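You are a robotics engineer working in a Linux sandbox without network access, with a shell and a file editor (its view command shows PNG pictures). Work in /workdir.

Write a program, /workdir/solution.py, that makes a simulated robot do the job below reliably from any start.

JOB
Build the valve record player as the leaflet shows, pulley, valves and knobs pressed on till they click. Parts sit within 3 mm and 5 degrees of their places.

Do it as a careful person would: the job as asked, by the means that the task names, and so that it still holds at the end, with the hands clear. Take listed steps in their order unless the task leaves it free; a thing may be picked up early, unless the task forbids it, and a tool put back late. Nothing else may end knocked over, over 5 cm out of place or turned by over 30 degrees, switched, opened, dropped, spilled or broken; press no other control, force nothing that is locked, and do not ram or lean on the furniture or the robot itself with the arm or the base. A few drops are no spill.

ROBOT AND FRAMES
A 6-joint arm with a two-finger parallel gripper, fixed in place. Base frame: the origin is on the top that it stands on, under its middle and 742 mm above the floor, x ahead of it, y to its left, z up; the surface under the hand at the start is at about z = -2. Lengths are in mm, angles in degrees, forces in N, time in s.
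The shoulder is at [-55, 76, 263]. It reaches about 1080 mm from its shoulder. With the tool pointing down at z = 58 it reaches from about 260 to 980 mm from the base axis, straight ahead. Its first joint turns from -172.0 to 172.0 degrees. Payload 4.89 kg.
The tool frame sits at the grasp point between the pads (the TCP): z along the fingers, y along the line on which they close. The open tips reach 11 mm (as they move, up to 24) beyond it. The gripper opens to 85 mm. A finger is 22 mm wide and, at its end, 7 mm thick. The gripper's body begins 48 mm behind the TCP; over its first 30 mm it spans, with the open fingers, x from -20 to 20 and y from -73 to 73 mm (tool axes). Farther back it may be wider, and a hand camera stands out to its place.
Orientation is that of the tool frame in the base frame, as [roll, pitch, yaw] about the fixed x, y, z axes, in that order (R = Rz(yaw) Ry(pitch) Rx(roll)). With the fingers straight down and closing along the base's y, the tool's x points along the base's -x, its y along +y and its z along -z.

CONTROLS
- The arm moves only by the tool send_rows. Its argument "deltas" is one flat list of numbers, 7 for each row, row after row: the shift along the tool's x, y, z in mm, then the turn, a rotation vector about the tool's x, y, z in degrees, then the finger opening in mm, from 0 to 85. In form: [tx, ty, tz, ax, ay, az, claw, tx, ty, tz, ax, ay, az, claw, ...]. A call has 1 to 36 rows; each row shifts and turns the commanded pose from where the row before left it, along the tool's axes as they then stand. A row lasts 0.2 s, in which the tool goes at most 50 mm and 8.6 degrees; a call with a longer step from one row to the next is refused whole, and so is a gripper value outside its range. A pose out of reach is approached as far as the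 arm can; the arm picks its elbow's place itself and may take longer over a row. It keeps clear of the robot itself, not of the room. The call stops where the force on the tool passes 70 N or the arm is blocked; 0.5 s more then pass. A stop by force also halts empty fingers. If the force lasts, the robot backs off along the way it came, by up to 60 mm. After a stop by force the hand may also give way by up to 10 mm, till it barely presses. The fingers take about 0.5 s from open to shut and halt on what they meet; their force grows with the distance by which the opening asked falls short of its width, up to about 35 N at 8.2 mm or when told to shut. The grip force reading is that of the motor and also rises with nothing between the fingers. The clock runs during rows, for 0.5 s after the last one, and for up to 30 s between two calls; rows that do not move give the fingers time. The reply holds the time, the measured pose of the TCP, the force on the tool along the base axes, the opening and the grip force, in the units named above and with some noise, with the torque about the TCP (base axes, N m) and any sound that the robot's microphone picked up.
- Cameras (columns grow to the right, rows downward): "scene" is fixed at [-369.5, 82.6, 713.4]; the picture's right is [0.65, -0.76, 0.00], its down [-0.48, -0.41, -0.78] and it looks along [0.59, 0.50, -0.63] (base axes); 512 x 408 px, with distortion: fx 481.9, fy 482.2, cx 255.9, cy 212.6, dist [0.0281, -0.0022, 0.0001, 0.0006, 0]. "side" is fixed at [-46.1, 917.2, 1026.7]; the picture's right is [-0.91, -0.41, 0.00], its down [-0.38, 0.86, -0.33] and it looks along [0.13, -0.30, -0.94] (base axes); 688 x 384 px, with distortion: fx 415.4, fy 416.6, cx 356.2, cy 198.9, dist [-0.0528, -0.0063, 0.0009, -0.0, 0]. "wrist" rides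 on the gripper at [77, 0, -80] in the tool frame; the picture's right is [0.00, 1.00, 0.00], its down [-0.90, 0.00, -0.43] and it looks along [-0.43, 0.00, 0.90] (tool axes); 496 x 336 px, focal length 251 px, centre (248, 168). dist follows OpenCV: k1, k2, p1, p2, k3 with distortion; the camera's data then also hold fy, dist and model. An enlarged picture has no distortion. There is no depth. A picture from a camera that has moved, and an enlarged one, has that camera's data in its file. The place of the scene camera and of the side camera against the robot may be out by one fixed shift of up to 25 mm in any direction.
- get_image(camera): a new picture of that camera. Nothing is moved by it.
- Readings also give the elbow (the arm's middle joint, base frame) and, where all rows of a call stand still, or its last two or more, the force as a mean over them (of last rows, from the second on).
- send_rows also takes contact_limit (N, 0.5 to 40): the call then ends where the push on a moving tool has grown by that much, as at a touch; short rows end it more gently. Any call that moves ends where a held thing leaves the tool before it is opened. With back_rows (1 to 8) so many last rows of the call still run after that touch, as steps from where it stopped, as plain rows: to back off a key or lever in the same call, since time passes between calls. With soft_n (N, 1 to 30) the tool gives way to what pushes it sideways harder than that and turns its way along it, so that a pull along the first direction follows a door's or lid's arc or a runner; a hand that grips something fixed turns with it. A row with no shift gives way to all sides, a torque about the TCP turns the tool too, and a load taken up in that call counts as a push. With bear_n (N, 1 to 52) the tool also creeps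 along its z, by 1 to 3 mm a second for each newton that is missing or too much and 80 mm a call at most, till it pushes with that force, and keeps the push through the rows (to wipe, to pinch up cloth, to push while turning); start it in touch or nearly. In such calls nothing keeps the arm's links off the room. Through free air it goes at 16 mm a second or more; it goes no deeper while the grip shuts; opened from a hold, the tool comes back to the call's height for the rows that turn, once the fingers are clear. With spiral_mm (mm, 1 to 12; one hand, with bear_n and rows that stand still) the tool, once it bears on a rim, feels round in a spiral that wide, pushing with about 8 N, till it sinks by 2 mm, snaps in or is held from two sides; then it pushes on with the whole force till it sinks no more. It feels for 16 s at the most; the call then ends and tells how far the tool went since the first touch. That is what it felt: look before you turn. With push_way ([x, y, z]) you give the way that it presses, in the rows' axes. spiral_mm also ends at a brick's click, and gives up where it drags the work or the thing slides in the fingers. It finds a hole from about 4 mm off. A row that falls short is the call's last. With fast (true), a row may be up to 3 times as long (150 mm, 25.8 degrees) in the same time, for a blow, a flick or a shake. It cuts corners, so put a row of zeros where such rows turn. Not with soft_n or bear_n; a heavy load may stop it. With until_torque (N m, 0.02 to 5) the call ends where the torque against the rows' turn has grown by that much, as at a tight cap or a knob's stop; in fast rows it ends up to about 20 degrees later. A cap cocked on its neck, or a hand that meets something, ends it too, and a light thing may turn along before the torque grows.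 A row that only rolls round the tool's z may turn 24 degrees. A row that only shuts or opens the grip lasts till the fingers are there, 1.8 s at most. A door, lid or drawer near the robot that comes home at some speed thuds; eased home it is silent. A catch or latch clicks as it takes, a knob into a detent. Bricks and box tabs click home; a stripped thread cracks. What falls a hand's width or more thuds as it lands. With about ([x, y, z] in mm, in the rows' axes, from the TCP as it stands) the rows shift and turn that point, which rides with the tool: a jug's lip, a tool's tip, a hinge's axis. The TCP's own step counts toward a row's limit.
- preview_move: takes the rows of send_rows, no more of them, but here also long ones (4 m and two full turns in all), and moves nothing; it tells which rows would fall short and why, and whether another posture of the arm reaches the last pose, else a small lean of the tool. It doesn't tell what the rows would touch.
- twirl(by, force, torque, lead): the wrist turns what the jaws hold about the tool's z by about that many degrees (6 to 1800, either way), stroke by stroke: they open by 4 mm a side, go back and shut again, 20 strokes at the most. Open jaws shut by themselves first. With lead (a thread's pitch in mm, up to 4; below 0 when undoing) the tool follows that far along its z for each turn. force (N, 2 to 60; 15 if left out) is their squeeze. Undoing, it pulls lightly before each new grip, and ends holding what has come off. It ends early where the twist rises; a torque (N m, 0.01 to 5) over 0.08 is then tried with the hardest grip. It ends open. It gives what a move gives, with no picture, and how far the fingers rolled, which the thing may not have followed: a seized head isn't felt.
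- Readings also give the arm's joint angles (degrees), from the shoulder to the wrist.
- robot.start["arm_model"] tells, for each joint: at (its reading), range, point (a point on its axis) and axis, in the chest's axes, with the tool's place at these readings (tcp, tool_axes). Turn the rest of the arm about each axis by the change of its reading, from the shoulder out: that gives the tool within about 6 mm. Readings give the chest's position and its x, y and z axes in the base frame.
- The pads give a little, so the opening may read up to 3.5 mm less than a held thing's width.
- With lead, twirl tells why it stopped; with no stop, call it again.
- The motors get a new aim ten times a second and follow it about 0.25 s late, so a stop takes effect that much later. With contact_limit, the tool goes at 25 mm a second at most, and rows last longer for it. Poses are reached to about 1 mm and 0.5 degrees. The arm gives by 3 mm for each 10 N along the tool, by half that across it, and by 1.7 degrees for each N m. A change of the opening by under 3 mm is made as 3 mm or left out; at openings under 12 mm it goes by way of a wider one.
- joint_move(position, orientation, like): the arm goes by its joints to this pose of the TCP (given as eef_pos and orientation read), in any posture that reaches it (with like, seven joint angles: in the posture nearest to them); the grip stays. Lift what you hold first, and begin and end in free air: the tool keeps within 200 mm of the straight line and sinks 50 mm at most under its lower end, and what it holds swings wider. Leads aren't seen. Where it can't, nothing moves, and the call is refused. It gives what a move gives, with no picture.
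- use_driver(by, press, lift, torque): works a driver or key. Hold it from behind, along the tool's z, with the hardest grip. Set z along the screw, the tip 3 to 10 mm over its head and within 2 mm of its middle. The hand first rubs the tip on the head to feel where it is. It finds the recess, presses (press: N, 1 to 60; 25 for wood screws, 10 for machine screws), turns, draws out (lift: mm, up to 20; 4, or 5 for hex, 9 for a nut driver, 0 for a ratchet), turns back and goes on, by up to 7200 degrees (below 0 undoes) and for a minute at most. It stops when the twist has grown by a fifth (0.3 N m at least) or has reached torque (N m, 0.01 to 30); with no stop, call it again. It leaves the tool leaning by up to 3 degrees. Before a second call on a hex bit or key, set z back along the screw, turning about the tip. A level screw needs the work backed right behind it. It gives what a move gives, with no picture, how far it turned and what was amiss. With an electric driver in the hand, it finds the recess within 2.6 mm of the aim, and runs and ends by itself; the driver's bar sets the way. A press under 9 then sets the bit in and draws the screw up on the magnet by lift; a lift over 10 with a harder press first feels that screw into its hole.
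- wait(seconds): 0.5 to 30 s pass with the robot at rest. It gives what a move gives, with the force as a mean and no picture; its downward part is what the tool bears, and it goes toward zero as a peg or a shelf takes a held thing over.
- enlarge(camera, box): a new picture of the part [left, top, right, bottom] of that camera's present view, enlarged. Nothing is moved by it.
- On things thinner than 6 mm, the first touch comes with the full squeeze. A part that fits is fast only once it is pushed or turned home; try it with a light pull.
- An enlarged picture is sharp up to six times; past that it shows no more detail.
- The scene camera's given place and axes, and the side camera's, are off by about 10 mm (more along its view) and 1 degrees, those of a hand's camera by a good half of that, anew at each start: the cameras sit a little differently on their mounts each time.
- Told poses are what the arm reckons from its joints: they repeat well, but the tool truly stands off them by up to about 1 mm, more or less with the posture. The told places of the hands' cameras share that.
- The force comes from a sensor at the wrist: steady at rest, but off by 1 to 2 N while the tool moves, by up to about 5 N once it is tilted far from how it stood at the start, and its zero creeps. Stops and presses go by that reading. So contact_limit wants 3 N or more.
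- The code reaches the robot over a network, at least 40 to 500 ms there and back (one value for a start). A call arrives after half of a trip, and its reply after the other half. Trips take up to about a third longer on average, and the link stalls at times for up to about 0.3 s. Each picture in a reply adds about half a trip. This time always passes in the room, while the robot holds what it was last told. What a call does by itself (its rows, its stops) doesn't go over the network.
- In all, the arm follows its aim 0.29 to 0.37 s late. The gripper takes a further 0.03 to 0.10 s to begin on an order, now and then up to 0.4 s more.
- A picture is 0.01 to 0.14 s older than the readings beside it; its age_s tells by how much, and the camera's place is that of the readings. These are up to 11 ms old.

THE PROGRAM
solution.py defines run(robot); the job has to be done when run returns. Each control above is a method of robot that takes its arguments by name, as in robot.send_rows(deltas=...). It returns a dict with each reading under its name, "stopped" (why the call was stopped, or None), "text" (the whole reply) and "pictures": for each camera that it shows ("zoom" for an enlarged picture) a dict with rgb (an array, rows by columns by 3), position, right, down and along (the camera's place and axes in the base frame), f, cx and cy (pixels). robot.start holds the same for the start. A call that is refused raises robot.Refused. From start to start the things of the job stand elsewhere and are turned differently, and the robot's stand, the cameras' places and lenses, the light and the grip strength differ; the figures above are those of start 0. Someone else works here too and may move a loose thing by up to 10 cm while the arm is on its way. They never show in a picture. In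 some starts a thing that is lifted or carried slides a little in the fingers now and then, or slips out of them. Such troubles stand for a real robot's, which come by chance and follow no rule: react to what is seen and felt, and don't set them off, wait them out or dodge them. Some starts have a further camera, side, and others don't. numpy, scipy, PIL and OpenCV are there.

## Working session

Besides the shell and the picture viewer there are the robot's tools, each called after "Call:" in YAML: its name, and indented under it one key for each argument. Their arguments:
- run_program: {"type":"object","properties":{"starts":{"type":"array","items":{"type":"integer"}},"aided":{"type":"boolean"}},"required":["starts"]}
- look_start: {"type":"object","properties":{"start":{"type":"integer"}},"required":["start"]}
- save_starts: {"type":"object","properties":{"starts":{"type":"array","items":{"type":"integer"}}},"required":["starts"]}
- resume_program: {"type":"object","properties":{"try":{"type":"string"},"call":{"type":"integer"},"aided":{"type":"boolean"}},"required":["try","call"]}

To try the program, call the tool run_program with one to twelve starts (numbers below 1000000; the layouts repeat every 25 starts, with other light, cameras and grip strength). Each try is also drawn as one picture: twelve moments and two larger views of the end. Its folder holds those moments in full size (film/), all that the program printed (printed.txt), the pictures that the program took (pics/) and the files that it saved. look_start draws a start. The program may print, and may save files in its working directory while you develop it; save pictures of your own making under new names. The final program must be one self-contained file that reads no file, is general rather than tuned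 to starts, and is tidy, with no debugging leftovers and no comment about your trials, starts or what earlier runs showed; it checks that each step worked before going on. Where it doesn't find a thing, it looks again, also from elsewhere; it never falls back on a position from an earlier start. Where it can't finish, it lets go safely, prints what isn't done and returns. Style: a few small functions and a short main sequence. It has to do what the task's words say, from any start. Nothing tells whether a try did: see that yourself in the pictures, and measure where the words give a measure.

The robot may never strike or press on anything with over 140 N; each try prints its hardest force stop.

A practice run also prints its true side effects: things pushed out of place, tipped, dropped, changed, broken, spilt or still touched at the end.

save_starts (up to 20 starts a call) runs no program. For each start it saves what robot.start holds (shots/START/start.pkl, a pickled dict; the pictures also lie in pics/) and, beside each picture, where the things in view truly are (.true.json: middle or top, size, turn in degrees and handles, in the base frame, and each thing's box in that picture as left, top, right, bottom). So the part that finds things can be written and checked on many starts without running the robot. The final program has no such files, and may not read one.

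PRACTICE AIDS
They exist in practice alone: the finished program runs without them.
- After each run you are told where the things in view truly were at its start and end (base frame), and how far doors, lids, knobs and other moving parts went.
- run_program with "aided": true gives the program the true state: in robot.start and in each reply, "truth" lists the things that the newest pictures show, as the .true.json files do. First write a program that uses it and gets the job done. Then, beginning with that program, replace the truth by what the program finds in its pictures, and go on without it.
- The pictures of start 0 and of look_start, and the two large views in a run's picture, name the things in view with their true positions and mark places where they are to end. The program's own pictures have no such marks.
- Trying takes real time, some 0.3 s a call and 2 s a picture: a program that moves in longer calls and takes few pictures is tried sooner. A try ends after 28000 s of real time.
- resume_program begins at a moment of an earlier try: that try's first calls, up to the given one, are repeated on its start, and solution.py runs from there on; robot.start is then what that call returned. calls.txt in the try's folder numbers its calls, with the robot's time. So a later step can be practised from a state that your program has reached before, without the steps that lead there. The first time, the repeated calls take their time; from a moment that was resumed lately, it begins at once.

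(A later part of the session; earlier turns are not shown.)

View /workdir/v/a.png

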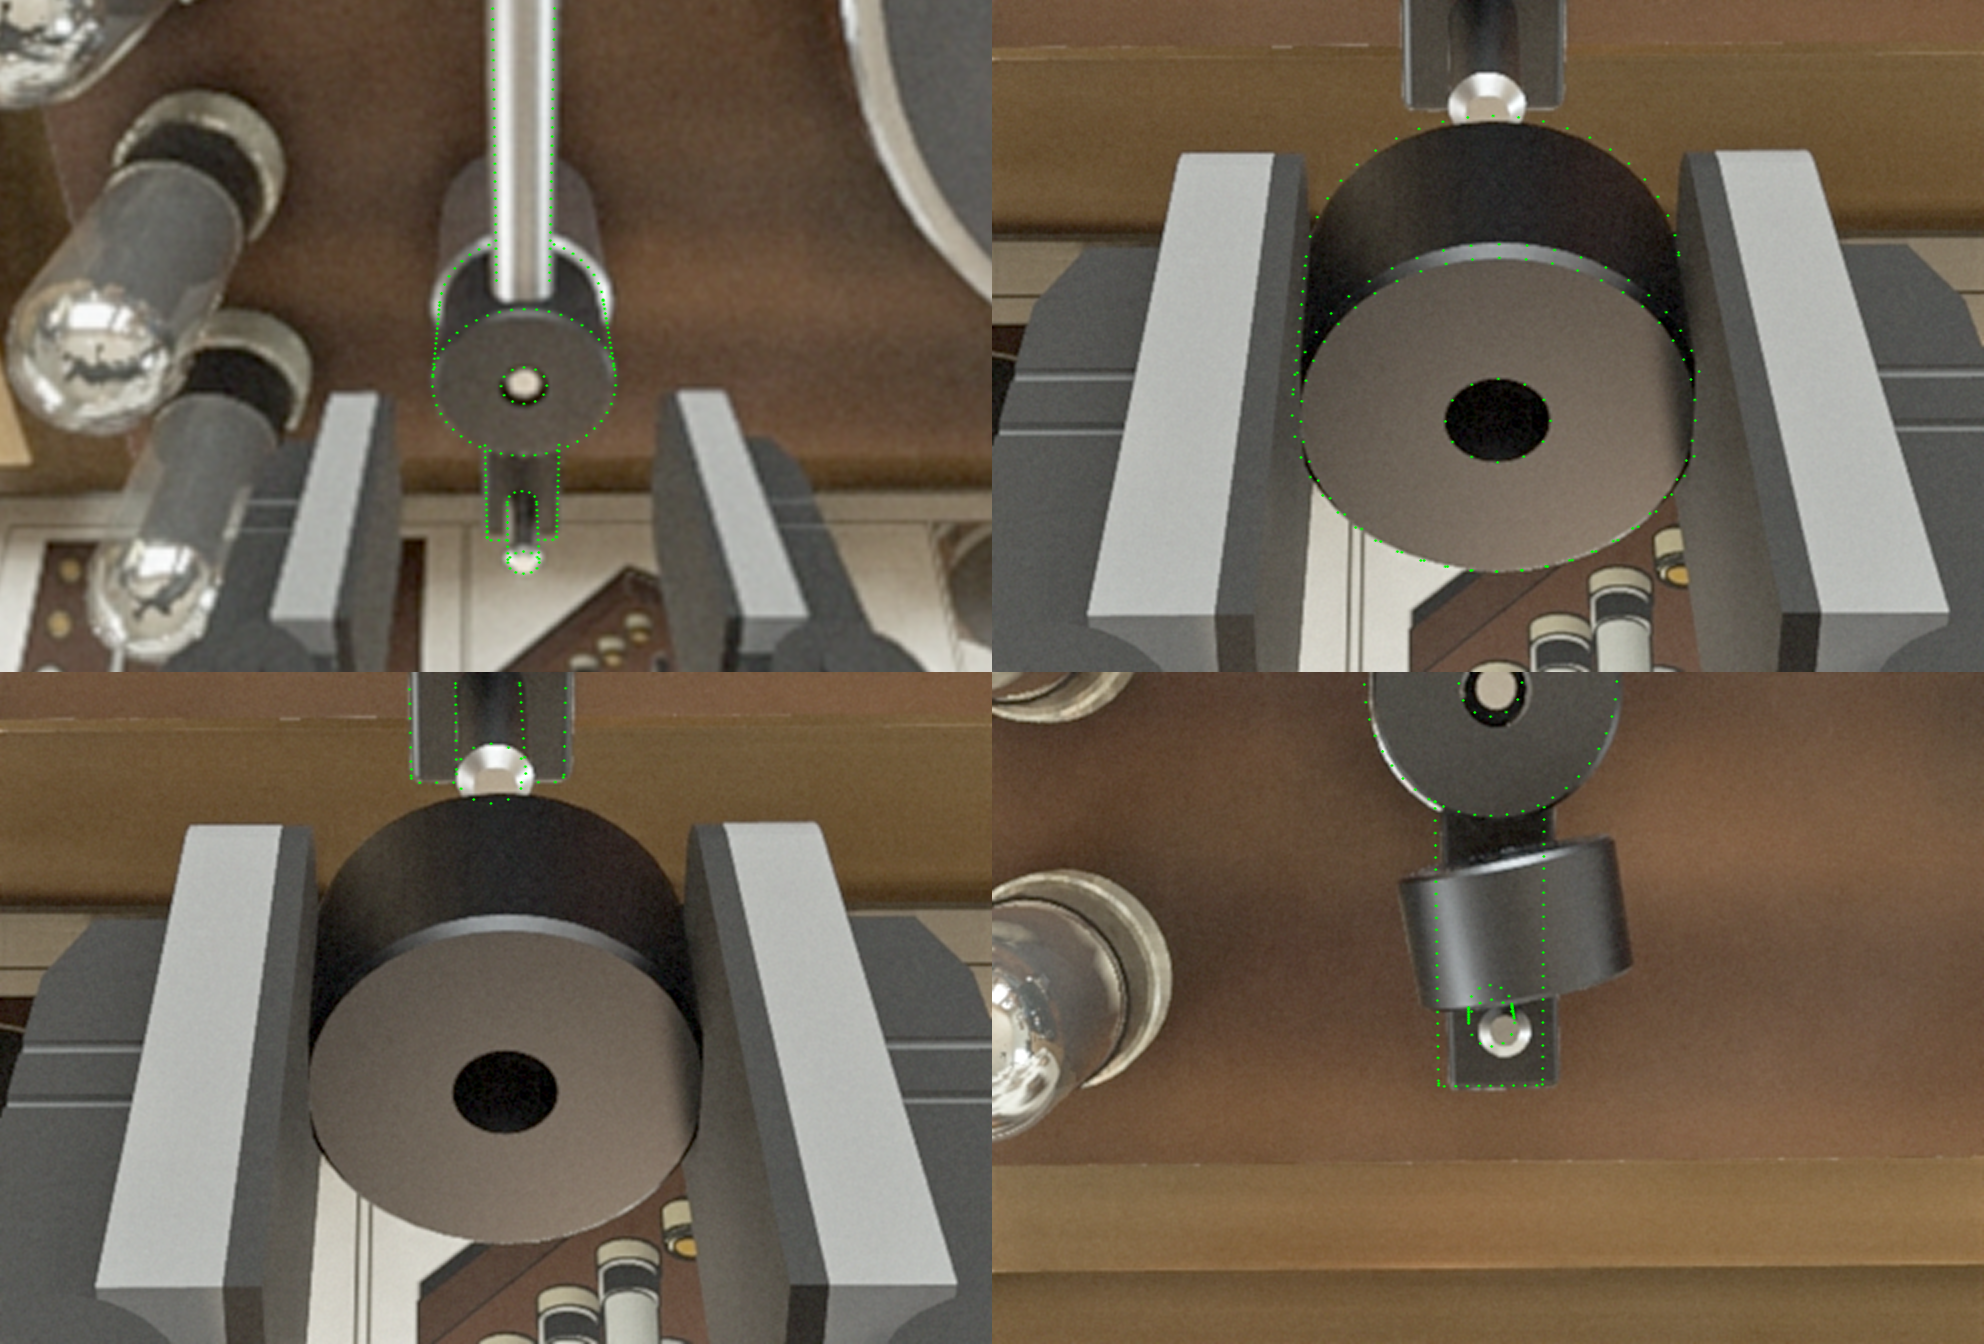

